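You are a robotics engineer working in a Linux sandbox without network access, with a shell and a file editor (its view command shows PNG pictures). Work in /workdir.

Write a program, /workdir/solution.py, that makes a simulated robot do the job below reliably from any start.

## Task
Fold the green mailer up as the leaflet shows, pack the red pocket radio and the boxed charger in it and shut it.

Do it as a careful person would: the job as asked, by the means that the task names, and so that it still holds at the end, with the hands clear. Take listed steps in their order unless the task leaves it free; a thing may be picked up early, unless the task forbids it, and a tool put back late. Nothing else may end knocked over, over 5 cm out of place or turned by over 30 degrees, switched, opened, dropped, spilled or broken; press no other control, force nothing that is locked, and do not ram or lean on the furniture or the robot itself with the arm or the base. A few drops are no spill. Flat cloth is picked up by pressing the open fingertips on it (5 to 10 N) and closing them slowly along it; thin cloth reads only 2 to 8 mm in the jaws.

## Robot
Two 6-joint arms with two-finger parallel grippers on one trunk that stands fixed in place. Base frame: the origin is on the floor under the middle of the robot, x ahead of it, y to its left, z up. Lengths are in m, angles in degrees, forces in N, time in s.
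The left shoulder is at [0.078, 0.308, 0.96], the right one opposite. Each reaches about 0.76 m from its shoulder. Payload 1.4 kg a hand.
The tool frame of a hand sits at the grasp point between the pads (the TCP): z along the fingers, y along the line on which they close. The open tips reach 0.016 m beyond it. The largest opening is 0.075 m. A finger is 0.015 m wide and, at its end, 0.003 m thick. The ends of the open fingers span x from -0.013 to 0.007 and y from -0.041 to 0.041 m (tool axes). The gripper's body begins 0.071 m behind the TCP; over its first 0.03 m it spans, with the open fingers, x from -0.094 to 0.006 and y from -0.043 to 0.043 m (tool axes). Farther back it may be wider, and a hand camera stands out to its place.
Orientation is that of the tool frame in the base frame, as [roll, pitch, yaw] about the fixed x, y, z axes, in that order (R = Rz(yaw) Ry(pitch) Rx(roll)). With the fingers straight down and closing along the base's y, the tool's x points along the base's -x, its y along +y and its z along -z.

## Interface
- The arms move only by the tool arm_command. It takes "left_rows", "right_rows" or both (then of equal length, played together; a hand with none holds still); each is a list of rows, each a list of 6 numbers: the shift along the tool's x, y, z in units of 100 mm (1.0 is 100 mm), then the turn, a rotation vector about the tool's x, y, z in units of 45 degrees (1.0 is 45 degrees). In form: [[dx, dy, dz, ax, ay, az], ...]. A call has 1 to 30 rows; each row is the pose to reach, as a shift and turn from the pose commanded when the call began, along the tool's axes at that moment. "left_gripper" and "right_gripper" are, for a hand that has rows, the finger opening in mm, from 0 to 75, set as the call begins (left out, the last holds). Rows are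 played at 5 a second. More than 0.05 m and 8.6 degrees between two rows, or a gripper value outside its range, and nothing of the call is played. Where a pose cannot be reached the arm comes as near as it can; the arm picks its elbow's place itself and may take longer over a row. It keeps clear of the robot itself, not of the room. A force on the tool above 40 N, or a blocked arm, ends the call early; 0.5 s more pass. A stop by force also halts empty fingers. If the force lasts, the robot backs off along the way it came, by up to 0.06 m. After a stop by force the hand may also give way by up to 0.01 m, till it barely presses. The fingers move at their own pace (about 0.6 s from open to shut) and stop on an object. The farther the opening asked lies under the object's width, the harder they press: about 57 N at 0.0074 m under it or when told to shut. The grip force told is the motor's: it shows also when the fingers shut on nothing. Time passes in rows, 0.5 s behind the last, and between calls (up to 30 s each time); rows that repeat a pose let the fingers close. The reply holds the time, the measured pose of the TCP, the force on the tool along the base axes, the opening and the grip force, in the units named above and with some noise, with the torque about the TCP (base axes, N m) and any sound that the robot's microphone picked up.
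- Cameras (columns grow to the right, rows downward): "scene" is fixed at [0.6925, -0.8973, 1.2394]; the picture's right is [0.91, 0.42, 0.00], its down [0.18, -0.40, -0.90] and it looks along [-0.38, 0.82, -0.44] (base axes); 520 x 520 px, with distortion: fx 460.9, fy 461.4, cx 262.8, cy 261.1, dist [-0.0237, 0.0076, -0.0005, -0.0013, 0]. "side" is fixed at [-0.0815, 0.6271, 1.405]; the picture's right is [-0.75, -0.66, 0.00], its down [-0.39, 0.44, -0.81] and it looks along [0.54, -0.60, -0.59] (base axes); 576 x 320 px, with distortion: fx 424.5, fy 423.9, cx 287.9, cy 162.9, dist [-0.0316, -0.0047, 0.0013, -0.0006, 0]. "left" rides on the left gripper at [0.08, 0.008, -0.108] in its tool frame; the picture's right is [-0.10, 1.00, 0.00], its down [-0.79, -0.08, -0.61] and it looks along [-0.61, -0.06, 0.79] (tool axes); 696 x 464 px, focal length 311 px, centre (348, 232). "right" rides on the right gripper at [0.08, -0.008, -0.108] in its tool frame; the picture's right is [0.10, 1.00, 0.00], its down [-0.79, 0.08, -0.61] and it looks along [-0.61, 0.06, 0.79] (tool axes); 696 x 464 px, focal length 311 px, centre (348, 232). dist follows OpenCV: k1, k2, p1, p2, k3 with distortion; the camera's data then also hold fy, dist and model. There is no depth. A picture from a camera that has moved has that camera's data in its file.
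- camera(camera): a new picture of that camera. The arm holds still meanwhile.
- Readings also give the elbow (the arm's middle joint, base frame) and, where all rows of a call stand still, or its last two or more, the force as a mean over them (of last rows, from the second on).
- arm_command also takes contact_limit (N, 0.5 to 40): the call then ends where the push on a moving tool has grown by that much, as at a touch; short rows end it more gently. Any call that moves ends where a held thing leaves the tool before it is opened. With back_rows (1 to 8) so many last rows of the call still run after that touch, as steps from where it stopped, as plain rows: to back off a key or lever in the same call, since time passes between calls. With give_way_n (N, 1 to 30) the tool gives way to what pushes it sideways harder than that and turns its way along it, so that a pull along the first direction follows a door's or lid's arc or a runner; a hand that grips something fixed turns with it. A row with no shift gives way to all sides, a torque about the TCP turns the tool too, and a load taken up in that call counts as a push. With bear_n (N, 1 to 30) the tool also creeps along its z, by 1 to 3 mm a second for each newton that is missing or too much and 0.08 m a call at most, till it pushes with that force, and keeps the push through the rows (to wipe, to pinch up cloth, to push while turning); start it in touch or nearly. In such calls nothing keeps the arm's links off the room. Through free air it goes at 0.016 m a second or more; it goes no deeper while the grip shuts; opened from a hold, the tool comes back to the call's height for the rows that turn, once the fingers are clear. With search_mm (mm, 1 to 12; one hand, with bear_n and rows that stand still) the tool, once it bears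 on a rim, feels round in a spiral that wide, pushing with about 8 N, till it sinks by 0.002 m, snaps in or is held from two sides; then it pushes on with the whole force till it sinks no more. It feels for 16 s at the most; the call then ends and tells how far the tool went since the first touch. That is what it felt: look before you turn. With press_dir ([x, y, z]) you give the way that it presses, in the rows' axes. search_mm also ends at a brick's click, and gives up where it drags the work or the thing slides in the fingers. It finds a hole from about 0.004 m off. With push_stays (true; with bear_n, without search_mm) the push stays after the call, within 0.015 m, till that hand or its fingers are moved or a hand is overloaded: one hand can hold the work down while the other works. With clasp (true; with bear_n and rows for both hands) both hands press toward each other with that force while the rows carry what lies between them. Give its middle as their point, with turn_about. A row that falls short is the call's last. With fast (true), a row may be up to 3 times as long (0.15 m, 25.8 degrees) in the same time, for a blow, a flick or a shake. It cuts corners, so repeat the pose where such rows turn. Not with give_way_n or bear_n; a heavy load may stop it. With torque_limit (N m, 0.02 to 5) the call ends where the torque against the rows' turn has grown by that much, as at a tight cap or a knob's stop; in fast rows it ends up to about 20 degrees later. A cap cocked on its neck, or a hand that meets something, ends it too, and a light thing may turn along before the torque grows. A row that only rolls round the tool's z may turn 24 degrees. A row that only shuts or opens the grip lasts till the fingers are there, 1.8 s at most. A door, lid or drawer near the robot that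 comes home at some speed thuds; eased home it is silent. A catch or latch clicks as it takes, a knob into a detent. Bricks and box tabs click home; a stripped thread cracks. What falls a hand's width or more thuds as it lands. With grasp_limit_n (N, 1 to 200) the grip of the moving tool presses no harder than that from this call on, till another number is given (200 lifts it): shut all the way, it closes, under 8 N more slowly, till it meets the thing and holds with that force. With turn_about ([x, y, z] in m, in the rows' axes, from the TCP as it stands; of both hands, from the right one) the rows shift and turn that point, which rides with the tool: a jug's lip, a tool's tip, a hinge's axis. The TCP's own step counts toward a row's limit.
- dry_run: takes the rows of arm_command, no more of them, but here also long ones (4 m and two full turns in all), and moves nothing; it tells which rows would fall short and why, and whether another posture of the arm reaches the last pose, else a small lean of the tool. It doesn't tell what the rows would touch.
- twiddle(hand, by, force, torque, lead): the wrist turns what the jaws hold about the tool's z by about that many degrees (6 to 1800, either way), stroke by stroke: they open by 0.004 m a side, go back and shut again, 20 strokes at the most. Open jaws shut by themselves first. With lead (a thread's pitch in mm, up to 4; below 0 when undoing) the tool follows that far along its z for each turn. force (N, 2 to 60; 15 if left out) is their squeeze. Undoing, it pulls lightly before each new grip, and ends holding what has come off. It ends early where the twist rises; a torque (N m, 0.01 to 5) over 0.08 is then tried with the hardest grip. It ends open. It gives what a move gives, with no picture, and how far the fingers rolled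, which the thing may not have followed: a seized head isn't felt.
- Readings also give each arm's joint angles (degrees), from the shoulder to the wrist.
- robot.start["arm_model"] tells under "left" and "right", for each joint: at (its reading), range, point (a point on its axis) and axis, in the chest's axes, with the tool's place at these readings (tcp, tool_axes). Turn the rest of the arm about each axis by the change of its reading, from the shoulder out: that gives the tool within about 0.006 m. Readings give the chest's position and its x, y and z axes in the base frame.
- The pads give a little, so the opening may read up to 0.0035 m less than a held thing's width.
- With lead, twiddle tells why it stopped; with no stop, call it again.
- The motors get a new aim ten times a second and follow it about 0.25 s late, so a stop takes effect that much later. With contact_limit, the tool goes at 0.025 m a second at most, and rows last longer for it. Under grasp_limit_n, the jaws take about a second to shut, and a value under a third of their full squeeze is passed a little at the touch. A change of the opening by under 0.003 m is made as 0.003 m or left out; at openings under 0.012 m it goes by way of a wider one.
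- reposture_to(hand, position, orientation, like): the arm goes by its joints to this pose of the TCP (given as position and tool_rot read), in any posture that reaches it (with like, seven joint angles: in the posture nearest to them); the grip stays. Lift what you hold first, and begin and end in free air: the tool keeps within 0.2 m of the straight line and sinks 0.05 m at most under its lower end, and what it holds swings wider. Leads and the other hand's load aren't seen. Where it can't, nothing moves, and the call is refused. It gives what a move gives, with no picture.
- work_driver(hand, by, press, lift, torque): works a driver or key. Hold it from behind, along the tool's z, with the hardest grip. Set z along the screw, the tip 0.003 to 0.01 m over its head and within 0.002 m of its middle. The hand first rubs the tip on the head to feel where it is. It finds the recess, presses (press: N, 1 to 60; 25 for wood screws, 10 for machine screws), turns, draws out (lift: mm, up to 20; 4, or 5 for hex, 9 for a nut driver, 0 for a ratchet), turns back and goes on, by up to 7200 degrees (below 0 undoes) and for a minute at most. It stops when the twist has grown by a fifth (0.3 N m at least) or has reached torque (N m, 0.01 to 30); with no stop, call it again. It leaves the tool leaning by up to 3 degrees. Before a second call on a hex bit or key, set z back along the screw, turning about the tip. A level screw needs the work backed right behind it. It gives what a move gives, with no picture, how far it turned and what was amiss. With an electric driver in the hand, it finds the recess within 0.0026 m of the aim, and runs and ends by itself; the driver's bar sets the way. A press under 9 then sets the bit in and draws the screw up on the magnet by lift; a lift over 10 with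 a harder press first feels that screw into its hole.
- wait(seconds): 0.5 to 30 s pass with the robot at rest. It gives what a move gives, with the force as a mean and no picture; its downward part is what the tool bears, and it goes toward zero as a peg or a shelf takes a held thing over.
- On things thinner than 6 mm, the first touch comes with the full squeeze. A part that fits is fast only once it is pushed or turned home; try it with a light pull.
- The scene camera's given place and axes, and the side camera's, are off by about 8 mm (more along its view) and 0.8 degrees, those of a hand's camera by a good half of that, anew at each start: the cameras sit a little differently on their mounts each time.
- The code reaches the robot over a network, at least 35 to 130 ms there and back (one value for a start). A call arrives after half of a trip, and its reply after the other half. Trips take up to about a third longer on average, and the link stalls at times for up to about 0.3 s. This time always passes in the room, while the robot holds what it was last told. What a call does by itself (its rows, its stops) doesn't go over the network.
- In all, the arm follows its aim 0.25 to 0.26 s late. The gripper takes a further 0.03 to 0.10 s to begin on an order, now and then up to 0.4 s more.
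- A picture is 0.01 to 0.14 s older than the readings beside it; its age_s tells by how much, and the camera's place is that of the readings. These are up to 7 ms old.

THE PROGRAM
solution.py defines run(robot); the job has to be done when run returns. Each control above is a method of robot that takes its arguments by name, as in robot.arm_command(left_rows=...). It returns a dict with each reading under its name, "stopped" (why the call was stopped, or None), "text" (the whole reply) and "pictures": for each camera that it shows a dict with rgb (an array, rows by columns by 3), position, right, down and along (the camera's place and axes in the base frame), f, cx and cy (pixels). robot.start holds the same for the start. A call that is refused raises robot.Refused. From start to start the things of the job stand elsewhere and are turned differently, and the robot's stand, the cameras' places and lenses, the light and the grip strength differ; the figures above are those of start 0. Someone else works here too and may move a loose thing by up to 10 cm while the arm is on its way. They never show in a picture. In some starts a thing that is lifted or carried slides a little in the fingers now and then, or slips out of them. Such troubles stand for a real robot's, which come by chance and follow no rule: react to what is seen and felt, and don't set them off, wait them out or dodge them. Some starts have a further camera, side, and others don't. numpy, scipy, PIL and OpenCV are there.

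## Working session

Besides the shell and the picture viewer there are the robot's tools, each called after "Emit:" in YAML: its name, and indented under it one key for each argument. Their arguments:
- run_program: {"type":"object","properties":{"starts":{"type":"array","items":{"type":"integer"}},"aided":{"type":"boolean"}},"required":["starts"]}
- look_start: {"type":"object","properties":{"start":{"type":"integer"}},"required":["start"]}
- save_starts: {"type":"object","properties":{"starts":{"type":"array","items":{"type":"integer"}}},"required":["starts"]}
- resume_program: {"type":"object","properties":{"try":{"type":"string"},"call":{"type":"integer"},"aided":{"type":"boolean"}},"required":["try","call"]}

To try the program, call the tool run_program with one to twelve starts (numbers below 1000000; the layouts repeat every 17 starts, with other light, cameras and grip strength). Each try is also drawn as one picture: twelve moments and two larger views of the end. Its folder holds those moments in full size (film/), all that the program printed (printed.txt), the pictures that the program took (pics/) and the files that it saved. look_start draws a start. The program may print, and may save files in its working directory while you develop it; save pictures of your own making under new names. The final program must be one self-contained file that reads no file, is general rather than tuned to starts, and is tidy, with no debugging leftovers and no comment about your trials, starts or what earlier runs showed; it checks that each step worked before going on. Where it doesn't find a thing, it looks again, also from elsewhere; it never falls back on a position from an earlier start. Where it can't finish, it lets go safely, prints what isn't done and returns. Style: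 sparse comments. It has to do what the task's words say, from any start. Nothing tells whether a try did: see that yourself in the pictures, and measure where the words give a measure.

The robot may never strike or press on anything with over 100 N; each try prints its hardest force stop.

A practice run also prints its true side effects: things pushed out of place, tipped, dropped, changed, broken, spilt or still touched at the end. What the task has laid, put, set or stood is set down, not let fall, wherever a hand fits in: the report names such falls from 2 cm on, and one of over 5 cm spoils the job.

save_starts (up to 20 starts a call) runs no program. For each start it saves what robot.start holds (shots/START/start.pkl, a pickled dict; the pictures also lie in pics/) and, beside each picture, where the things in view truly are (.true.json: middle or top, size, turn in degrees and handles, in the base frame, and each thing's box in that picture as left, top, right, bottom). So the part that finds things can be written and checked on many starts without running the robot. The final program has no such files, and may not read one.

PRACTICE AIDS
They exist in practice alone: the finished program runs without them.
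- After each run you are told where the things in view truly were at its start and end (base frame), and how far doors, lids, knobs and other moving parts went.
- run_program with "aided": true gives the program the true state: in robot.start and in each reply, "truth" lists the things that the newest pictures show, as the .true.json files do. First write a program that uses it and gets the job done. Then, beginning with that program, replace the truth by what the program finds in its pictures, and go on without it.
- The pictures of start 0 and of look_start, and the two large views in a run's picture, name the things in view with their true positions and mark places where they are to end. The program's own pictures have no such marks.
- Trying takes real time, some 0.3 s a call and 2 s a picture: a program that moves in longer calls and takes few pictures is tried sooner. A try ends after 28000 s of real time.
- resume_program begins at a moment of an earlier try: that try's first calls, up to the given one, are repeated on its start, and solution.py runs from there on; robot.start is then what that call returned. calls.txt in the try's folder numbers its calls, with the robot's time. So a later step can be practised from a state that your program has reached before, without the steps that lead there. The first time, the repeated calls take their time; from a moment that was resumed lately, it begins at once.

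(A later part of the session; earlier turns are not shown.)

```bash
cd /workdir; ls; wc -l src/*
```

```text
__pycache__
build.sh
dry.py
lib.py
mont.py
old
pics
runs
shots
solution.py
src
start0
t1.py
t2.py
t3.py
t4.py
t5.py
tmp
  150 src/arm.py
  113 src/calib.py
   80 src/card.py
  129 src/devx.py
  139 src/job.py
  142 src/kin.py
  189 src/see.py
   20 src/x1.py
   31 src/x2.py
   52 src/x3.py
   29 src/x4.py
 1074 total
```

```bash
cd /workdir; cat src/kin.py src/card.py src/arm.py
```

```text
import cv2
import numpy as np
from scipy.ndimage import map_coordinates
from scipy.optimize import least_squares
from scipy.spatial.transform import Rotation as Rot

HANDS = ('left', 'right')
SIDE = {'left': 1.0, 'right': -1.0}
UP = np.array([0.0, 0.0, 1.0])
TABLE = 0.74
JOINT_RANGE = np.array([[-148, 173], [-88, 118], [2, 175], [-88, 88], [2, 178], [-118, 118]], float)


def vec(*a):
    return np.array(a, float)


def mm(*a):
    return np.array(a, float) / 1000


def unit(v):
    return np.asarray(v, float) / np.linalg.norm(v)


def turn(axis, deg):
    return cv2.Rodrigues(unit(axis) * np.radians(deg))[0]


def pose(R=None, p=None):
    T = np.eye(4)
    if R is not None:
        T[:3, :3] = R
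    if p is not None:
        T[:3, 3] = p
    return T


def inv(T):
    return pose(T[:3, :3].T, -T[:3, :3].T @ T[:3, 3])


def apply(T, pts):
    return np.asarray(pts, float) @ T[:3, :3].T + T[:3, 3]


def about(point, axis, deg):
    R = turn(axis, deg)
    return pose(R, np.asarray(point, float) - R @ point)


def nudge(x):
    """Pose of a rotation vector in degrees and a shift in millimetres."""
    return pose(cv2.Rodrigues(np.radians(x[:3]))[0], np.asarray(x[3:]) / 1000)


def on_table(x, y, yaw):
    return pose(turn(UP, yaw), (x, y, TABLE))


def heading(deg):
    return vec(np.cos(np.radians(deg)), np.sin(np.radians(deg)), 0)


def slanted(toward, tilt, camera):
    """Tool axes: fingers tilted from straight down toward one heading, the camera on the side of another."""
    z = np.sin(np.radians(tilt)) * heading(toward) - np.cos(np.radians(tilt)) * UP
    x = turn(np.cross(heading(toward), UP), tilt) @ heading(camera)
    return np.c_[x, np.cross(z, x), z]


def wrap(deg):
    return (deg + 180.0) % 360.0 - 180.0


def yaw_of(T):
    return np.degrees(np.arctan2(T[1, 0], T[0, 0]))


def rotvec(R):
    return Rot.from_matrix(R[:3, :3]).as_rotvec()


def blend(A, B, s):
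    R = A[:3, :3] @ Rot.from_rotvec(s * rotvec(A[:3, :3].T @ B[:3, :3])).as_matrix()
    return pose(R, A[:3, 3] + s * (B[:3, 3] - A[:3, 3]))


def gap(A, B):
    return np.linalg.norm(A[:3, 3] - B[:3, 3]), np.degrees(np.linalg.norm(rotvec(A[:3, :3].T @ B[:3, :3])))


def joint_lines(hand):
    s = SIDE[hand]
    y, z = 0.3 * s, 0.96
    return [(vec(0.06, y, z), vec(0, 0, -s)), (vec(0.08, y, z), vec(0, 1, 0)),
            (vec(0.08, y, z + 0.264), vec(0, 1, 0)), (vec(0.325, y, z + 0.324), vec(0, 1, 0)),
            (vec(0.399, y, z + 0.324), vec(0, 0, s)), (vec(0.399, y, z + 0.324), vec(-s, 0, 0))]


HOME = vec(0, 0, 90, 0, 90, 0)
TOOL_HOME = np.array([[0.0, 0, 1], [0, 1, 0], [-1, 0, 0]])


def forward(hand, q):
    """Tool pose and the joints' lines for six joint angles."""
    T, lines = np.eye(4), []
    for (p, a), d in zip(joint_lines(hand), np.asarray(q) - HOME):
        lines.append((apply(T, p), T[:3, :3] @ a))
        T = T @ about(p, a, d)
    return T @ pose(TOOL_HOME, vec(0.5653, 0.3 * SIDE[hand], 1.24)), lines


def inverse(hand, T):
    """Joint angles for a tool pose (elbow up), or None where it is too far."""
    s = SIDE[hand]
    w = apply(T, vec(-0.044, 0, -0.1663)) - vec(0.06, 0.3 * s, 0.96)
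    bearing = np.arctan2(w[1], w[0])
    c, n = np.cos(bearing), np.sin(bearing)
    R = np.array([[c, n, 0], [-n, c, 0], [0, 0, 1]]) @ T[:3, :3]
    swing = np.arcsin(np.clip(R[1, 2], -1, 1))
    pitch = np.arctan2(-R[2, 2], R[0, 2])
    r = np.hypot(w[0], w[1]) - 0.02 - 0.074 * np.cos(pitch)
    h = w[2] + 0.074 * np.sin(pitch)
    a, b, d = 0.264, np.hypot(0.245, 0.06), np.hypot(r, h)
    if not abs(a - b) + 0.01 < d < a + b:
        return None
    q2 = np.arctan2(r, h) - np.arccos((a * a + d * d - b * b) / (2 * a * d))
    q3 = np.pi - np.arccos((a * a + b * b - d * d) / (2 * a * b)) + np.arctan2(0.06, 0.245)
    q4 = pitch - q2 - q3 + np.pi / 2
    y5 = vec(-np.sin(swing) * np.cos(pitch), np.cos(swing), np.sin(swing) * np.sin(pitch))
    roll = np.arctan2(R[:, 0] @ y5, R[:, 1] @ y5)
    return np.degrees([-s * bearing, q2, q3, q4, np.pi / 2 + s * swing, -s * roll])


def margin(hand, T):
    """Degrees left to the nearest joint limit; below zero where the pose can't be reached."""
    q = inverse(hand, T)
    if q is None:
        return -50.0
    stretch = q[2] - 26.0
    return min(np.min(q - JOINT_RANGE[:, 0]), np.min(JOINT_RANGE[:, 1] - q), stretch)


CARD = 2.7


def mirrored(half):
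    return half + [(-x, y) for x, y in half[::-1]]


def panel_table():
    """The flat blank in mm (x right, y toward the lid): parent, point and axis of the crease, outline."""
    panels = {
        'base': (None, None, None, mirrored([(93.2, -51.4), (93.2, 51.4)])),
        'front': ('base', (0, -51.4), (-1, 0), mirrored([(5, -100), (9, -104), (10.5, -109.4), (90, -109.4), (90, -51.4)])),
        'back': ('base', (0, 51.4), (1, 0), mirrored([(90, 51.4), (90, 109.3)])),
        'lid': ('back', (0, 109.3), (1, 0), mirrored([(82, 109.3), (82, 201.5), (83, 209.3)])),
        'tuck': ('lid', (0, 209.3), (1, 0), mirrored([(78, 209.3), (78, 238), (76, 249), (70, 256.5), (62, 260.3)]))}
    ear = [(90, 54.3), (133, 54.3), (137.3, 58.5), (137.3, 91.5), (112, 106), (90, 107)]
    wing = [(82, 111.5), (90, 113), (100, 117), (108, 123), (118, 134.5), (131.5, 152), (131.5, 185), (82, 201.5)]
    for side, s in (('right', 1), ('left', -1)):
        for name, parent, crease, outline in (
                ('front ear', 'front', 90, [(x, -y) for x, y in ear]), ('back ear', 'back', 90, ear),
                ('outer', 'base', 93.2, [(93.2, -52.5), (151.3, -52.5), (151.3, 52.5), (93.2, 52.5)]),
                ('top', side + ' outer', 151.3, [(151.3, -48.7), (158.1, -48.7), (158.1, 48.7), (151.3, 48.7)]),
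                ('inner', side + ' top', 158.1, [(158.1, -48.5), (214, -45.8), (214, 45.8), (158.1, 48.5)]),
                ('wing', 'lid', 82, wing)):
            panels[f'{side} {name}'] = (parent, (s * crease, 0), (0, -s), [(s * x, y) for x, y in outline])
    return panels


PANELS = panel_table()


def outline_of(name):
    """Anticlockwise corners in metres."""
    pts = np.array(PANELS[name][3], float) / 1000
    return pts if cv2.contourArea(pts.astype(np.float32), True) > 0 else pts[::-1]


def rim_of(name):
    """Points along a panel's edges, with their outward normals."""
    pts, normals, corners = [], [], outline_of(name)
    for a, b in zip(corners, np.roll(corners, -1, 0)):
        length = np.linalg.norm(b - a)
        if length > 0.008:
            t = (b - a) / length
            for s in np.linspace(0.003, length - 0.003, max(2, int(length / 0.004))):
                pts.append([*(a + s * t), 0])
                normals.append([t[1], -t[0], 0])
    return np.reshape(pts, (-1, 3)), np.reshape(normals, (-1, 3))


CORNERS = {name: np.c_[outline_of(name), np.zeros(len(PANELS[name][3]))] for name in PANELS}
RIMS = {name: rim_of(name) for name in PANELS}


class Mailer:
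    """Where the mailer lies and how far each crease is folded."""

    def __init__(self, place, folds=None):
        self.place = place
        self.folds = dict.fromkeys(PANELS, 0.0) | (folds or {})

    def changed(self, folds=None, place=None):
        return Mailer(self.place if place is None else place, self.folds | (folds or {}))

    def frames(self):
        """For each panel, the pose that takes its flat middle plane to where it is."""
        out = {}
        for name, (parent, point, axis, _) in PANELS.items():
            if parent is None:
                out[name] = self.place @ pose(p=mm(0, 0, CARD / 2))
            elif self.folds[name]:
                out[name] = out[parent] @ about(mm(*point, 0), (*axis, 0), self.folds[name])
            else:
                out[name] = out[parent]
        return out

    def corners(self):
        return [apply(T, CORNERS[name]) for name, T in self.frames().items()]


TIP = mm(1, 0, 16)
STIFFNESS = np.radians(vec(78, 78, 78, 15, 15, 15))
FLEX = vec(0.03, 0.04, 0.05, 0.35, 0.45, 0.1)
FRICTION_LAG = vec(0.1, 0.3, 0.3, 0.2, 0.2, 0.2)


class Trouble(Exception):
    pass


def weight_torques(hand, q):
    T, lines = forward(hand, q)
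    p = [point for point, _ in lines]
    masses = [(0.8, (p[1] + p[2]) / 2, 1), (0.4, p[2], 1), (0.6, (p[2] + p[3]) / 2, 2), (0.4, p[3], 2),
              (0.4, p[4], 3), (0.9, apply(T, mm(-40, 0, -90)), 5)]
    out = np.zeros(6)
    for j, (point, axis) in enumerate(lines):
        lever = sum(m * (c - point) for m, c, last in masses if last >= j)
        out[j] = 9.8 * (lever[0] * axis[1] - lever[1] * axis[0])
    return out


def camera_pose(picture):
    u, _, vt = np.linalg.svd(np.c_[picture['right'], picture['down'], picture['along']])
    return pose(u @ vt, picture['position'])


def tool_pose(reply, hand):
    return pose(Rot.from_euler('xyz', reply[hand + '_tool_rot'], degrees=True).as_matrix(), reply[hand + '_position'])


class Arm:
    """Translates between the poses that the motors read and the true ones."""

    def __init__(self, hand, start):
        self.hand = hand
        self.offsets, self.flex, self.base = np.zeros(6), FLEX.copy(), np.eye(4)
        self.drift = np.zeros(6)
        self.sent = self.wanted = self.read = tool_pose(start, hand)
        self.stated_mount = inv(self.read) @ camera_pose(start['pictures'][hand])
        self.mount = self.stated_mount
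        self.opening = 75.0

    def true(self, read=None):
        q = inverse(self.hand, self.read if read is None else read)
        load = STIFFNESS * (q - inverse(self.hand, self.wanted)) if read is None else 0.0
        return self.base @ forward(self.hand, q + self.offsets + self.flex * (weight_torques(self.hand, q) + load))[0]

    def reading_for(self, T):
        q = inverse(self.hand, inv(self.base) @ T)
        if q is None:
            raise Trouble(f'the {self.hand} hand cannot reach so far')
        q = q - self.offsets
        return forward(self.hand, q - self.flex * weight_torques(self.hand, q))[0]

    def slack(self, T):
        try:
            return margin(self.hand, self.reading_for(T))
        except Trouble:
            return -50.0

    def pushing(self, T, force, point=TIP):
        """The aim that makes the soft arm exert a force with the tool at T."""
        q = inverse(self.hand, inv(self.base) @ T)
        if q is None:
            raise Trouble(f'the {self.hand} hand cannot reach so far')
        tool, lines = forward(self.hand, q)
        torques = np.array([np.cross(axis, apply(tool, point) - c) @ force for c, axis in lines])
        return self.base @ forward(self.hand, q + torques * (1 / STIFFNESS + FLEX))[0]

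    def ahead_of_friction(self, before, after):
        """The command that brings the readings to a pose in spite of the joints' friction."""
        q0, q1 = inverse(self.hand, before), inverse(self.hand, after)
        if q0 is None or q1 is None:
            raise Trouble(f'the {self.hand} hand cannot reach so far')
        self.drift = np.clip(self.drift + 2.0 * (q1 - q0), -FRICTION_LAG, FRICTION_LAG)
        return forward(self.hand, q1 + self.drift)[0]


class Rig:
    def __init__(self, robot):
        self.robot, self.reply = robot, robot.start
        self.arms = {hand: Arm(hand, robot.start) for hand in HANDS}

    def take(self, reply):
        self.reply = reply
        for hand, arm in self.arms.items():
            arm.read = tool_pose(reply, hand)

    def settle(self, hand):
        """Make the pose that the controller holds a known one."""
        arm = self.arms[hand]
        angles = Rot.from_matrix(arm.read[:3, :3]).as_euler('xyz', degrees=True)
        arm.sent = arm.wanted = arm.read
        arm.drift = np.zeros(6)
        self.take(self.robot.reposture_to(hand=hand, position=arm.read[:3, 3].tolist(), orientation=angles.tolist(),
                                          like=list(self.reply[hand + '_joint angles'])))

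    def move(self, paths, grips=None, speed=0.03, spin=6.5, rest=0, **options):
        """Lead the hands through lists of true poses, in step; tells whether they got to the end."""
        grips = grips or {}
        paths = {hand: [path] if isinstance(path, np.ndarray) else list(path) for hand, path in paths.items()}
        count = max([len(path) for path in paths.values()], default=1)
        legs = {}
        for hand in sorted({*paths, *grips}):
            arm = self.arms[hand]
            stops = [arm.wanted] + [arm.reading_for(T) for T in paths.get(hand, [])]
            legs[hand] = stops + stops[-1:] * (count + 1 - len(stops))
        rows = {hand: [] for hand in legs}
        for i in range(count):
            size = np.max([gap(stops[i], stops[i + 1]) for stops in legs.values()], 0)
            n = max(1, int(np.ceil(max(size[0] / speed, size[1] / spin) - 1e-6)))
            for hand, stops in legs.items():
                rows[hand] += [blend(stops[i], stops[i + 1], (k + 1) / n) for k in range(n)]
        for hand in rows:
            rows[hand] += rows[hand][-1:] * rest
        for i in range(0, len(next(iter(rows.values()))), 30):
            if not self.play({hand: r[i:i + 30] for hand, r in rows.items()}, grips, options):
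                return False
        return True

    def play(self, rows, grips, options):
        call, sent = {}, {}
        for hand, poses in rows.items():
            arm = self.arms[hand]
            commands = [arm.ahead_of_friction(a, b) for a, b in zip([arm.wanted] + poses, poses)]
            steps = [inv(arm.sent) @ T for T in commands]
            call[hand + '_rows'] = [[*(10 * T[:3, 3]), *(np.degrees(rotvec(T)) / 45)] for T in steps]
            sent[hand] = commands[-1]
            if hand in grips:
                call[hand + '_gripper'] = arm.opening = float(grips[hand])
        self.take(self.robot.arm_command(**call, **options))
        for hand, T in sent.items():
            arm = self.arms[hand]
            arm.sent, arm.wanted = (arm.read, arm.read) if self.reply['stopped'] else (T, rows[hand][-1])
        return not self.reply['stopped']

    def look(self, camera):
        picture = self.robot.camera(camera=camera)['pictures'][camera]
        view = View(picture, camera)
        if camera in self.arms:
            view.tool = view.pose @ inv(self.arms[camera].stated_mount)
            self.locate(view)
        return view

    def locate(self, view):
        arm = self.arms[view.camera]
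        view.pose = arm.true(view.tool) @ arm.mount
```

```bash
cd /workdir; cat src/see.py src/calib.py
```

```text
class View:
    """A picture with its camera."""

    def __init__(self, picture, camera):
        self.camera, self.pose, self.tool = camera, camera_pose(picture), None
        self.rgb = np.ascontiguousarray(picture['rgb'], np.uint8)
        self.focal = vec(picture['f'], picture.get('fy', picture['f']))
        self.centre = vec(picture['cx'], picture['cy']) - 0.5
        self.dist = picture.get('dist')
        r, g, b = cv2.split(cv2.GaussianBlur(self.rgb.astype(np.float32), (0, 0), 0.8))
        self.tint = g - r
        self.green = (g - np.maximum(r, b) > 0.2 * g + 3) & (g > 22)
        self.plain = (g - r < 0.1 * g) & (r > 75)

    def project(self, pts, camera=None):
        q = apply(inv(self.pose if camera is None else camera), pts)
        xy = q[..., :2] / np.maximum(q[..., 2:], 0.005)
        if self.dist is not None:
            k1, k2, p1, p2, k3 = self.dist
            x, y = xy[..., 0], xy[..., 1]
            r2 = np.minimum(x * x + y * y, 1.5)
            k = 1 + r2 * (k1 + r2 * (k2 + r2 * k3))
            xy = np.stack([x * k + 2 * p1 * x * y + p2 * (r2 + 2 * x * x),
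                           y * k + p1 * (r2 + 2 * y * y) + 2 * p2 * x * y], -1)
        return np.clip(xy * self.focal + self.centre, -9000, 9000)

    def sample(self, image, uv, outside=0.0):
        return map_coordinates(np.asarray(image, np.float32), [uv[..., 1], uv[..., 0]], order=1, cval=outside)

    def faces(self, mailer):
        """For each panel, the pose of the face that the camera sees."""
        out = {}
        for name, T in mailer.frames().items():
            facing = np.sign((self.pose[:3, 3] - T[:3, 3]) @ T[:3, 2])
            out[name] = T @ pose(p=mm(0, 0, facing * CARD / 2))
        return out

    def silhouette(self, mailer):
        mask = np.zeros(self.green.shape, np.uint8)
        for name, T in self.faces(mailer).items():
            pts = clipped(apply(T, CORNERS[name]), self.pose)
            if len(pts) > 2:
                cv2.fillPoly(mask, [np.round(self.project(pts) * 8).astype(np.int32)], 1, shift=3)
        return mask

    def edges(self, mailer, reach):
        """Matches of the mailer's outline with the picture's green edges, sought up to reach pixels away."""
        mask = cv2.morphologyEx(self.silhouette(mailer), cv2.MORPH_CLOSE, np.ones((7, 7), np.uint8))
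        frames = mailer.frames()
        names, local, uv, tangent, outward = [], [], [], [], []
        for name, T in self.faces(mailer).items():
            pts, normals = RIMS[name]
            ahead = apply(inv(self.pose) @ T, pts)[:, 2] > 0.03
            pts, normals = pts[ahead], normals[ahead]
            here = self.project(apply(T, pts))
            names += [name] * len(pts)
            local.append(apply(inv(frames[name]) @ T, pts))
            uv.append(here)
            tangent.append(self.project(apply(T, pts + 0.001 * np.cross(UP, normals))) - here)
            outward.append(self.project(apply(T, pts + 0.001 * normals)) - here)
        local, uv, tangent, outward = map(np.vstack, (local, uv, tangent, outward))
        normal = tangent[:, ::-1] * (1, -1) / (np.linalg.norm(tangent, axis=1)[:, None] + 1e-9)
        normal *= np.sign((normal * outward).sum(1))[:, None]
        rim = (self.sample(mask, uv + 2.5 * normal, 1) < 0.1) & (self.sample(mask, uv - 2.5 * normal) > 0.9)
        names, local, uv, normal = np.array(names)[rim], local[rim], uv[rim], normal[rim]
        steps = np.arange(-reach - 5, reach + 5.1, 0.5)
        line = uv[:, None] + normal[:, None] * steps[:, None]
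        tint = self.sample(self.tint, line, np.nan)
        drop = np.nan_to_num(tint[:, 8:-12] - tint[:, 12:-8])
        drop *= self.sample(self.plain, line[:, 20:]) * self.sample(self.green, line[:, 4:-16]) > 0.5
        best = np.clip((drop * (1 - 0.3 * (steps[10:-10] / reach) ** 2)).argmax(1), 1, drop.shape[1] - 2)
        a, b, c = (drop[np.arange(len(best)), best + k] for k in (-1, 0, 1))
        shift = steps[10:-10][best] + np.clip(0.25 * (a - c) / np.minimum(a - 2 * b + c, -1e-3), -0.5, 0.5)
        ok = (b > 9) & (np.abs(shift) < reach - 0.3)
        return Edges(self, names[ok], local[ok], (uv + normal * shift[:, None])[ok], normal[ok])


class Edges:
    def __init__(self, view, names, local, uv, normal):
        self.view, self.names, self.local, self.uv, self.normal = view, names, local, uv, normal
        self.groups = {name: names == name for name in set(names)}

    def points(self, frames):
        pts = np.zeros_like(self.local)
        for name, group in self.groups.items():
            pts[group] = apply(frames[name], self.local[group])
        return pts

    def misses(self, pts, camera=None):
        return ((self.view.project(pts, camera) - self.uv) * self.normal).sum(1)


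def clipped(pts, camera):
    """The part of a polygon that lies before the camera."""
    depth = (pts - camera[:3, 3]) @ camera[:3, 2] - 0.02
    if depth.min() > 0:
        return pts
    out = []
    for a, b, da, db in zip(pts, np.roll(pts, -1, 0), depth, np.roll(depth, -1)):
        if da > 0:
            out.append(a)
        if da * db < 0:
            out.append(a + (b - a) * da / (da - db))
    return np.array(out)


CELL = 0.005
GRID = np.stack(np.meshgrid(np.arange(-0.1, 1.05, CELL), np.arange(-0.8, 0.8, CELL), [TABLE], indexing='ij'), -1)[:, :, 0]


def from_above(view, image, height=0.0):
    pts = GRID + height * UP
    ahead = (pts - view.pose[:3, 3]) @ view.pose[:3, 2] > 0.6 * np.linalg.norm(pts - view.pose[:3, 3], axis=-1)
    return view.sample(image, view.project(pts)) * ahead


def find_blank(views):
    """Rough place of the flat blank, and the share of it that was seen."""
    evidence = np.mean([from_above(v, v.green.astype(np.float32) - v.plain) for v in views], 0).astype(np.float32)
    best, half = (-np.inf,), 56
    for yaw in range(0, 360, 4):
        shape = np.zeros((2 * half + 1, 2 * half + 1), np.float32)
        for pts in Mailer(pose(turn(UP, yaw))).corners():
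            cv2.fillPoly(shape, [np.round((pts[:, 1::-1] / CELL + half) * 8).astype(np.int32)], 1.0, shift=3)
        padded = cv2.copyMakeBorder(evidence, half, half, half, half, cv2.BORDER_CONSTANT)
        score = cv2.matchTemplate(padded, cv2.GaussianBlur(shape, (0, 0), 1.5), cv2.TM_CCORR) / shape.sum()
        i, j = np.unravel_index(score.argmax(), score.shape)
        best = max(best, (score[i, j], *GRID[i, j, :2], yaw))
    return on_table(*best[1:]), best[0]


def register(view, mailer, reaches=(40, 25, 15, 8, 5, 3, 3)):
    """Move the view's camera till the mailer fits the picture; gives the weights of that pose, or None."""
    start = view.pose
    for reach in reaches:
        edges = view.edges(mailer, reach)
        if len(edges.uv) < 60:
            break
        pts = edges.points(mailer.frames())
        fit = least_squares(lambda x: np.r_[edges.misses(pts, view.pose @ nudge(x[:6])) + x[6], reach * x[6] / 2],
                            np.zeros(7), loss='cauchy', f_scale=max(0.7, reach / 6), x_scale=[1, 1, 1, 4, 4, 4, 1], ftol=1e-4)
        view.pose = view.pose @ nudge(fit.x[:6])
    else:
        if np.sum(np.abs(fit.fun) < 1) > 100 and np.median(np.abs(fit.fun)) < 0.7:
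            spread = 2.5 * np.linalg.inv(fit.jac.T @ fit.jac)[:6, :6] + np.diag(vec(0.08, 0.08, 0.08, 0.3, 0.3, 0.3) ** 2)
            return np.linalg.cholesky(np.linalg.inv(spread)).T
    view.pose = start
    return None


FINGER_CORNERS = np.array([mm(6.8, 39, 14.5), mm(6.8, -39, 14.5)])


def finger_corners(views, mount):
    """Pixels of the two open fingertips: they alone are dark in every picture."""
    bright = cv2.GaussianBlur(np.max([v.rgb[..., 1] for v in views], 0).astype(np.float32), (0, 0), 0.6)
    found = []
    for u, v in np.round(views[0].project(FINGER_CORNERS, mount)).astype(int):
        patch = cv2.resize(bright[v - 35:v + 55, u - 45:u + 45], None, fx=4, fy=4, interpolation=cv2.INTER_CUBIC)
        finger, behind = np.percentile(patch[-60:], 12), np.percentile(patch[:140], 25)
        _, labels = cv2.connectedComponents((patch < (finger + behind) / 2).astype(np.uint8))
        bottom = labels[-1][labels[-1] > 0]
        if not len(bottom):
            return None
        rows, cols = np.nonzero(labels == np.bincount(bottom).argmax())
        top, middle = rows.min(), cols[rows < rows.min() + 7].mean()
        if top < 20:
            return None
        found.append([u - 45 + (middle + 0.5) / 4 - 0.5, v - 35 + top / 4 - 0.5])
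    return np.array(found)


def refine(mailer, views, creases=(), reaches=(24, 12, 6, 3, 3)):
    """Fit the mailer's place and the named creases to the pictures' edges."""
    def tried(x):
        return mailer.changed({name: mailer.folds[name] + d for name, d in zip(creases, x[3:])},
                              mailer.place @ nudge((0, 0, x[0], x[1], x[2], 0)))

    def misses(x):
        frames = tried(x).frames()
        return np.concatenate([e.misses(e.points(frames)) for e in found] + [x * 0.02 * reach])

    for reach in reaches:
        found = [view.edges(mailer, reach) for view in views]
        fit = least_squares(misses, np.zeros(3 + len(creases)), loss='cauchy', f_scale=max(1.0, reach / 5), ftol=1e-3)
        mailer = tried(fit.x)
    return mailer, int(np.sum(np.abs(fit.fun) < 1.5))


HAND_HULL = np.array([(x, s * y, z) for s in (1, -1) for x, y, z in (
    (0, 41, 16), (-80, 60, -60), (6, 60, -60), (-94, 60, -100), (6, 60, -100), (105, 30, -95), (105, 30, -140),
    (-80, 35, -200), (-10, 35, -200))]) / 1000
PARKED = {hand: pose(slanted(0, 10, 180), (0.27, 0.43 * SIDE[hand], 0.93)) for hand in HANDS}


def viewing(target, R, distance):
    """Tool pose whose camera has the target just beyond the fingertips."""
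    return pose(R, target - R @ (distance * unit((-0.48, 0, 0.87)) + mm(80, 0, -108)))


def aloft(T):
    """Whether the hand is well above the near part of the table and clear of the robot's beam."""
    x, _, z = apply(T, HAND_HULL).T
    return z.min() > TABLE + 0.08 and np.all((x > 0.16) | (z > 0.98)) and np.all(x < 0.4 + 0.5 * (z - TABLE))


def varied_views(arm, target, count, known):
    """Safe poses that show the target, with joint angles as unlike each other and the known ones as can be."""
    rng, s, pool = np.random.default_rng(len(known)), SIDE[arm.hand], []
    for _ in range(1500):
        R = slanted(s * rng.uniform(-170, 60), rng.uniform(0, 55), 180 + s * rng.uniform(-140, 50))
        T = viewing(target + rng.uniform(-0.05, 0.05, 3) * (1, 1, 0), R, rng.uniform(0.24, 0.42))
        if (R @ unit((-0.48, 0, 0.87)))[2] < -0.68 and s * apply(T, HAND_HULL)[:, 1].min() > -0.3 and aloft(T) \
                and margin(arm.hand, T) > 6:
            pool.append((inverse(arm.hand, T), T))
    chosen, known, last = [], list(known) or [inverse(arm.hand, PARKED[arm.hand])], PARKED[arm.hand]
    while pool and len(chosen) < count:
        spread = [min(np.linalg.norm((q - k) * (1.5, 1.5, 1.5, 1, 1, 0.6)) for k in known) for q, _ in pool]
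        q, T = pool.pop(int(np.argmax(spread)))
        way = [blend(A, T, t) for A in (last, PARKED[arm.hand]) for t in np.linspace(0.1, 0.9, 7)]
        if all(aloft(W) and margin(arm.hand, W) > 2 for W in way):
            chosen.append(T)
            known.append(q)
            last = T
    return chosen


class Calibration:
    """Finds the arms' and hand cameras' errors from pictures of the flat blank."""
    DOUBT = vec(1.2, 1, 1, 3, 3, 3, 0.3, 0.6, 0.05, 8, 4, 2.5, 0.5, 0.5, 0.5, 4, 4, 4, 0.1, 0.1)

    def __init__(self, rig):
        self.rig, self.places, self.sights, self.corners = rig, [], [], {}
        self.errors = np.zeros((2, len(self.DOUBT)))
        self.views = []

    def survey(self, place, count):
        """Take pictures of the blank where it lies now; gives its exact place."""
        self.places.append(place)
        self.views = []
        for hand, arm in self.rig.arms.items():
            known = [s[1] for s in self.sights if s[0] == hand]
            good = 0
            for T in varied_views(arm, apply(place, mm(0, 50, 0)), 2 * count, known):
                self.rig.move({hand: T}, {hand: 75}, speed=0.042, spin=7.5, rest=2)
                good += self.add(self.rig.look(hand))
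                if good == count:
                    break
            self.rig.move({hand: PARKED[hand]}, speed=0.042, spin=7.5)
            if good + len(known) < 3:
                raise Trouble(f'the {hand} camera did not get a clear view of the blank')
            if hand not in self.corners:
                own = [v for v in self.views if v.camera == hand]
                self.corners[hand] = (own[0], finger_corners(own, arm.stated_mount))
        self.solve()
        for view in self.views:
            self.rig.locate(view)
        return self.places[-1]

    def add(self, view):
        self.views.append(view)
        place = self.places[-1]
        weights = register(view, Mailer(place))
        if weights is None:
            place = find_blank([view])[0]
            weights = register(view, Mailer(place))
        if weights is None:
            return False
        q = inverse(view.camera, view.tool)
        self.sights.append((view.camera, q, weight_torques(view.camera, q), len(self.places) - 1,
                            inv(view.pose) @ place, weights))
        return True

    def solve(self):
        def unpack(x):
            errors = x[:self.errors.size].reshape(2, -1)
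            moved = [P @ nudge((0, 0, d[0], d[1], d[2], 0)) for P, d in zip(self.places, x[errors.size:].reshape(-1, 3))]
            for arm, e in zip(self.rig.arms.values(), errors):
                shoulder = pose(p=joint_lines(arm.hand)[0][0])
                arm.offsets, arm.base = e[:6], shoulder @ nudge(e[6:12]) @ inv(shoulder)
                arm.mount = arm.stated_mount @ nudge(e[12:18])
                arm.flex = FLEX + vec(0, 0, 0, e[18], e[19], 0)
            return errors, moved

        def misses(x):
            errors, places = unpack(x)
            out = [(errors / self.DOUBT).ravel()]
            for hand, q, torques, epoch, seen, weights in self.sights:
                arm = self.rig.arms[hand]
                D = seen @ inv(places[epoch]) @ arm.base @ forward(hand, q + arm.offsets + arm.flex * torques)[0] @ arm.mount
                out.append(weights @ np.r_[np.degrees(cv2.Rodrigues(D[:3, :3])[0].ravel()), 1000 * D[:3, 3]])
            for hand, (view, uv) in self.corners.items():
                if uv is not None:
                    out.append((view.project(FINGER_CORNERS, self.rig.arms[hand].mount) - uv).ravel() / 0.4)
            return np.concatenate(out)

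        x = np.r_[self.errors.ravel(), np.zeros(3 * len(self.places))]
        x = least_squares(misses, x, max_nfev=6).x
        self.fit = least_squares(misses, x, loss='soft_l1', f_scale=2.0, max_nfev=8)
        self.errors, self.places = unpack(self.fit.x)
```

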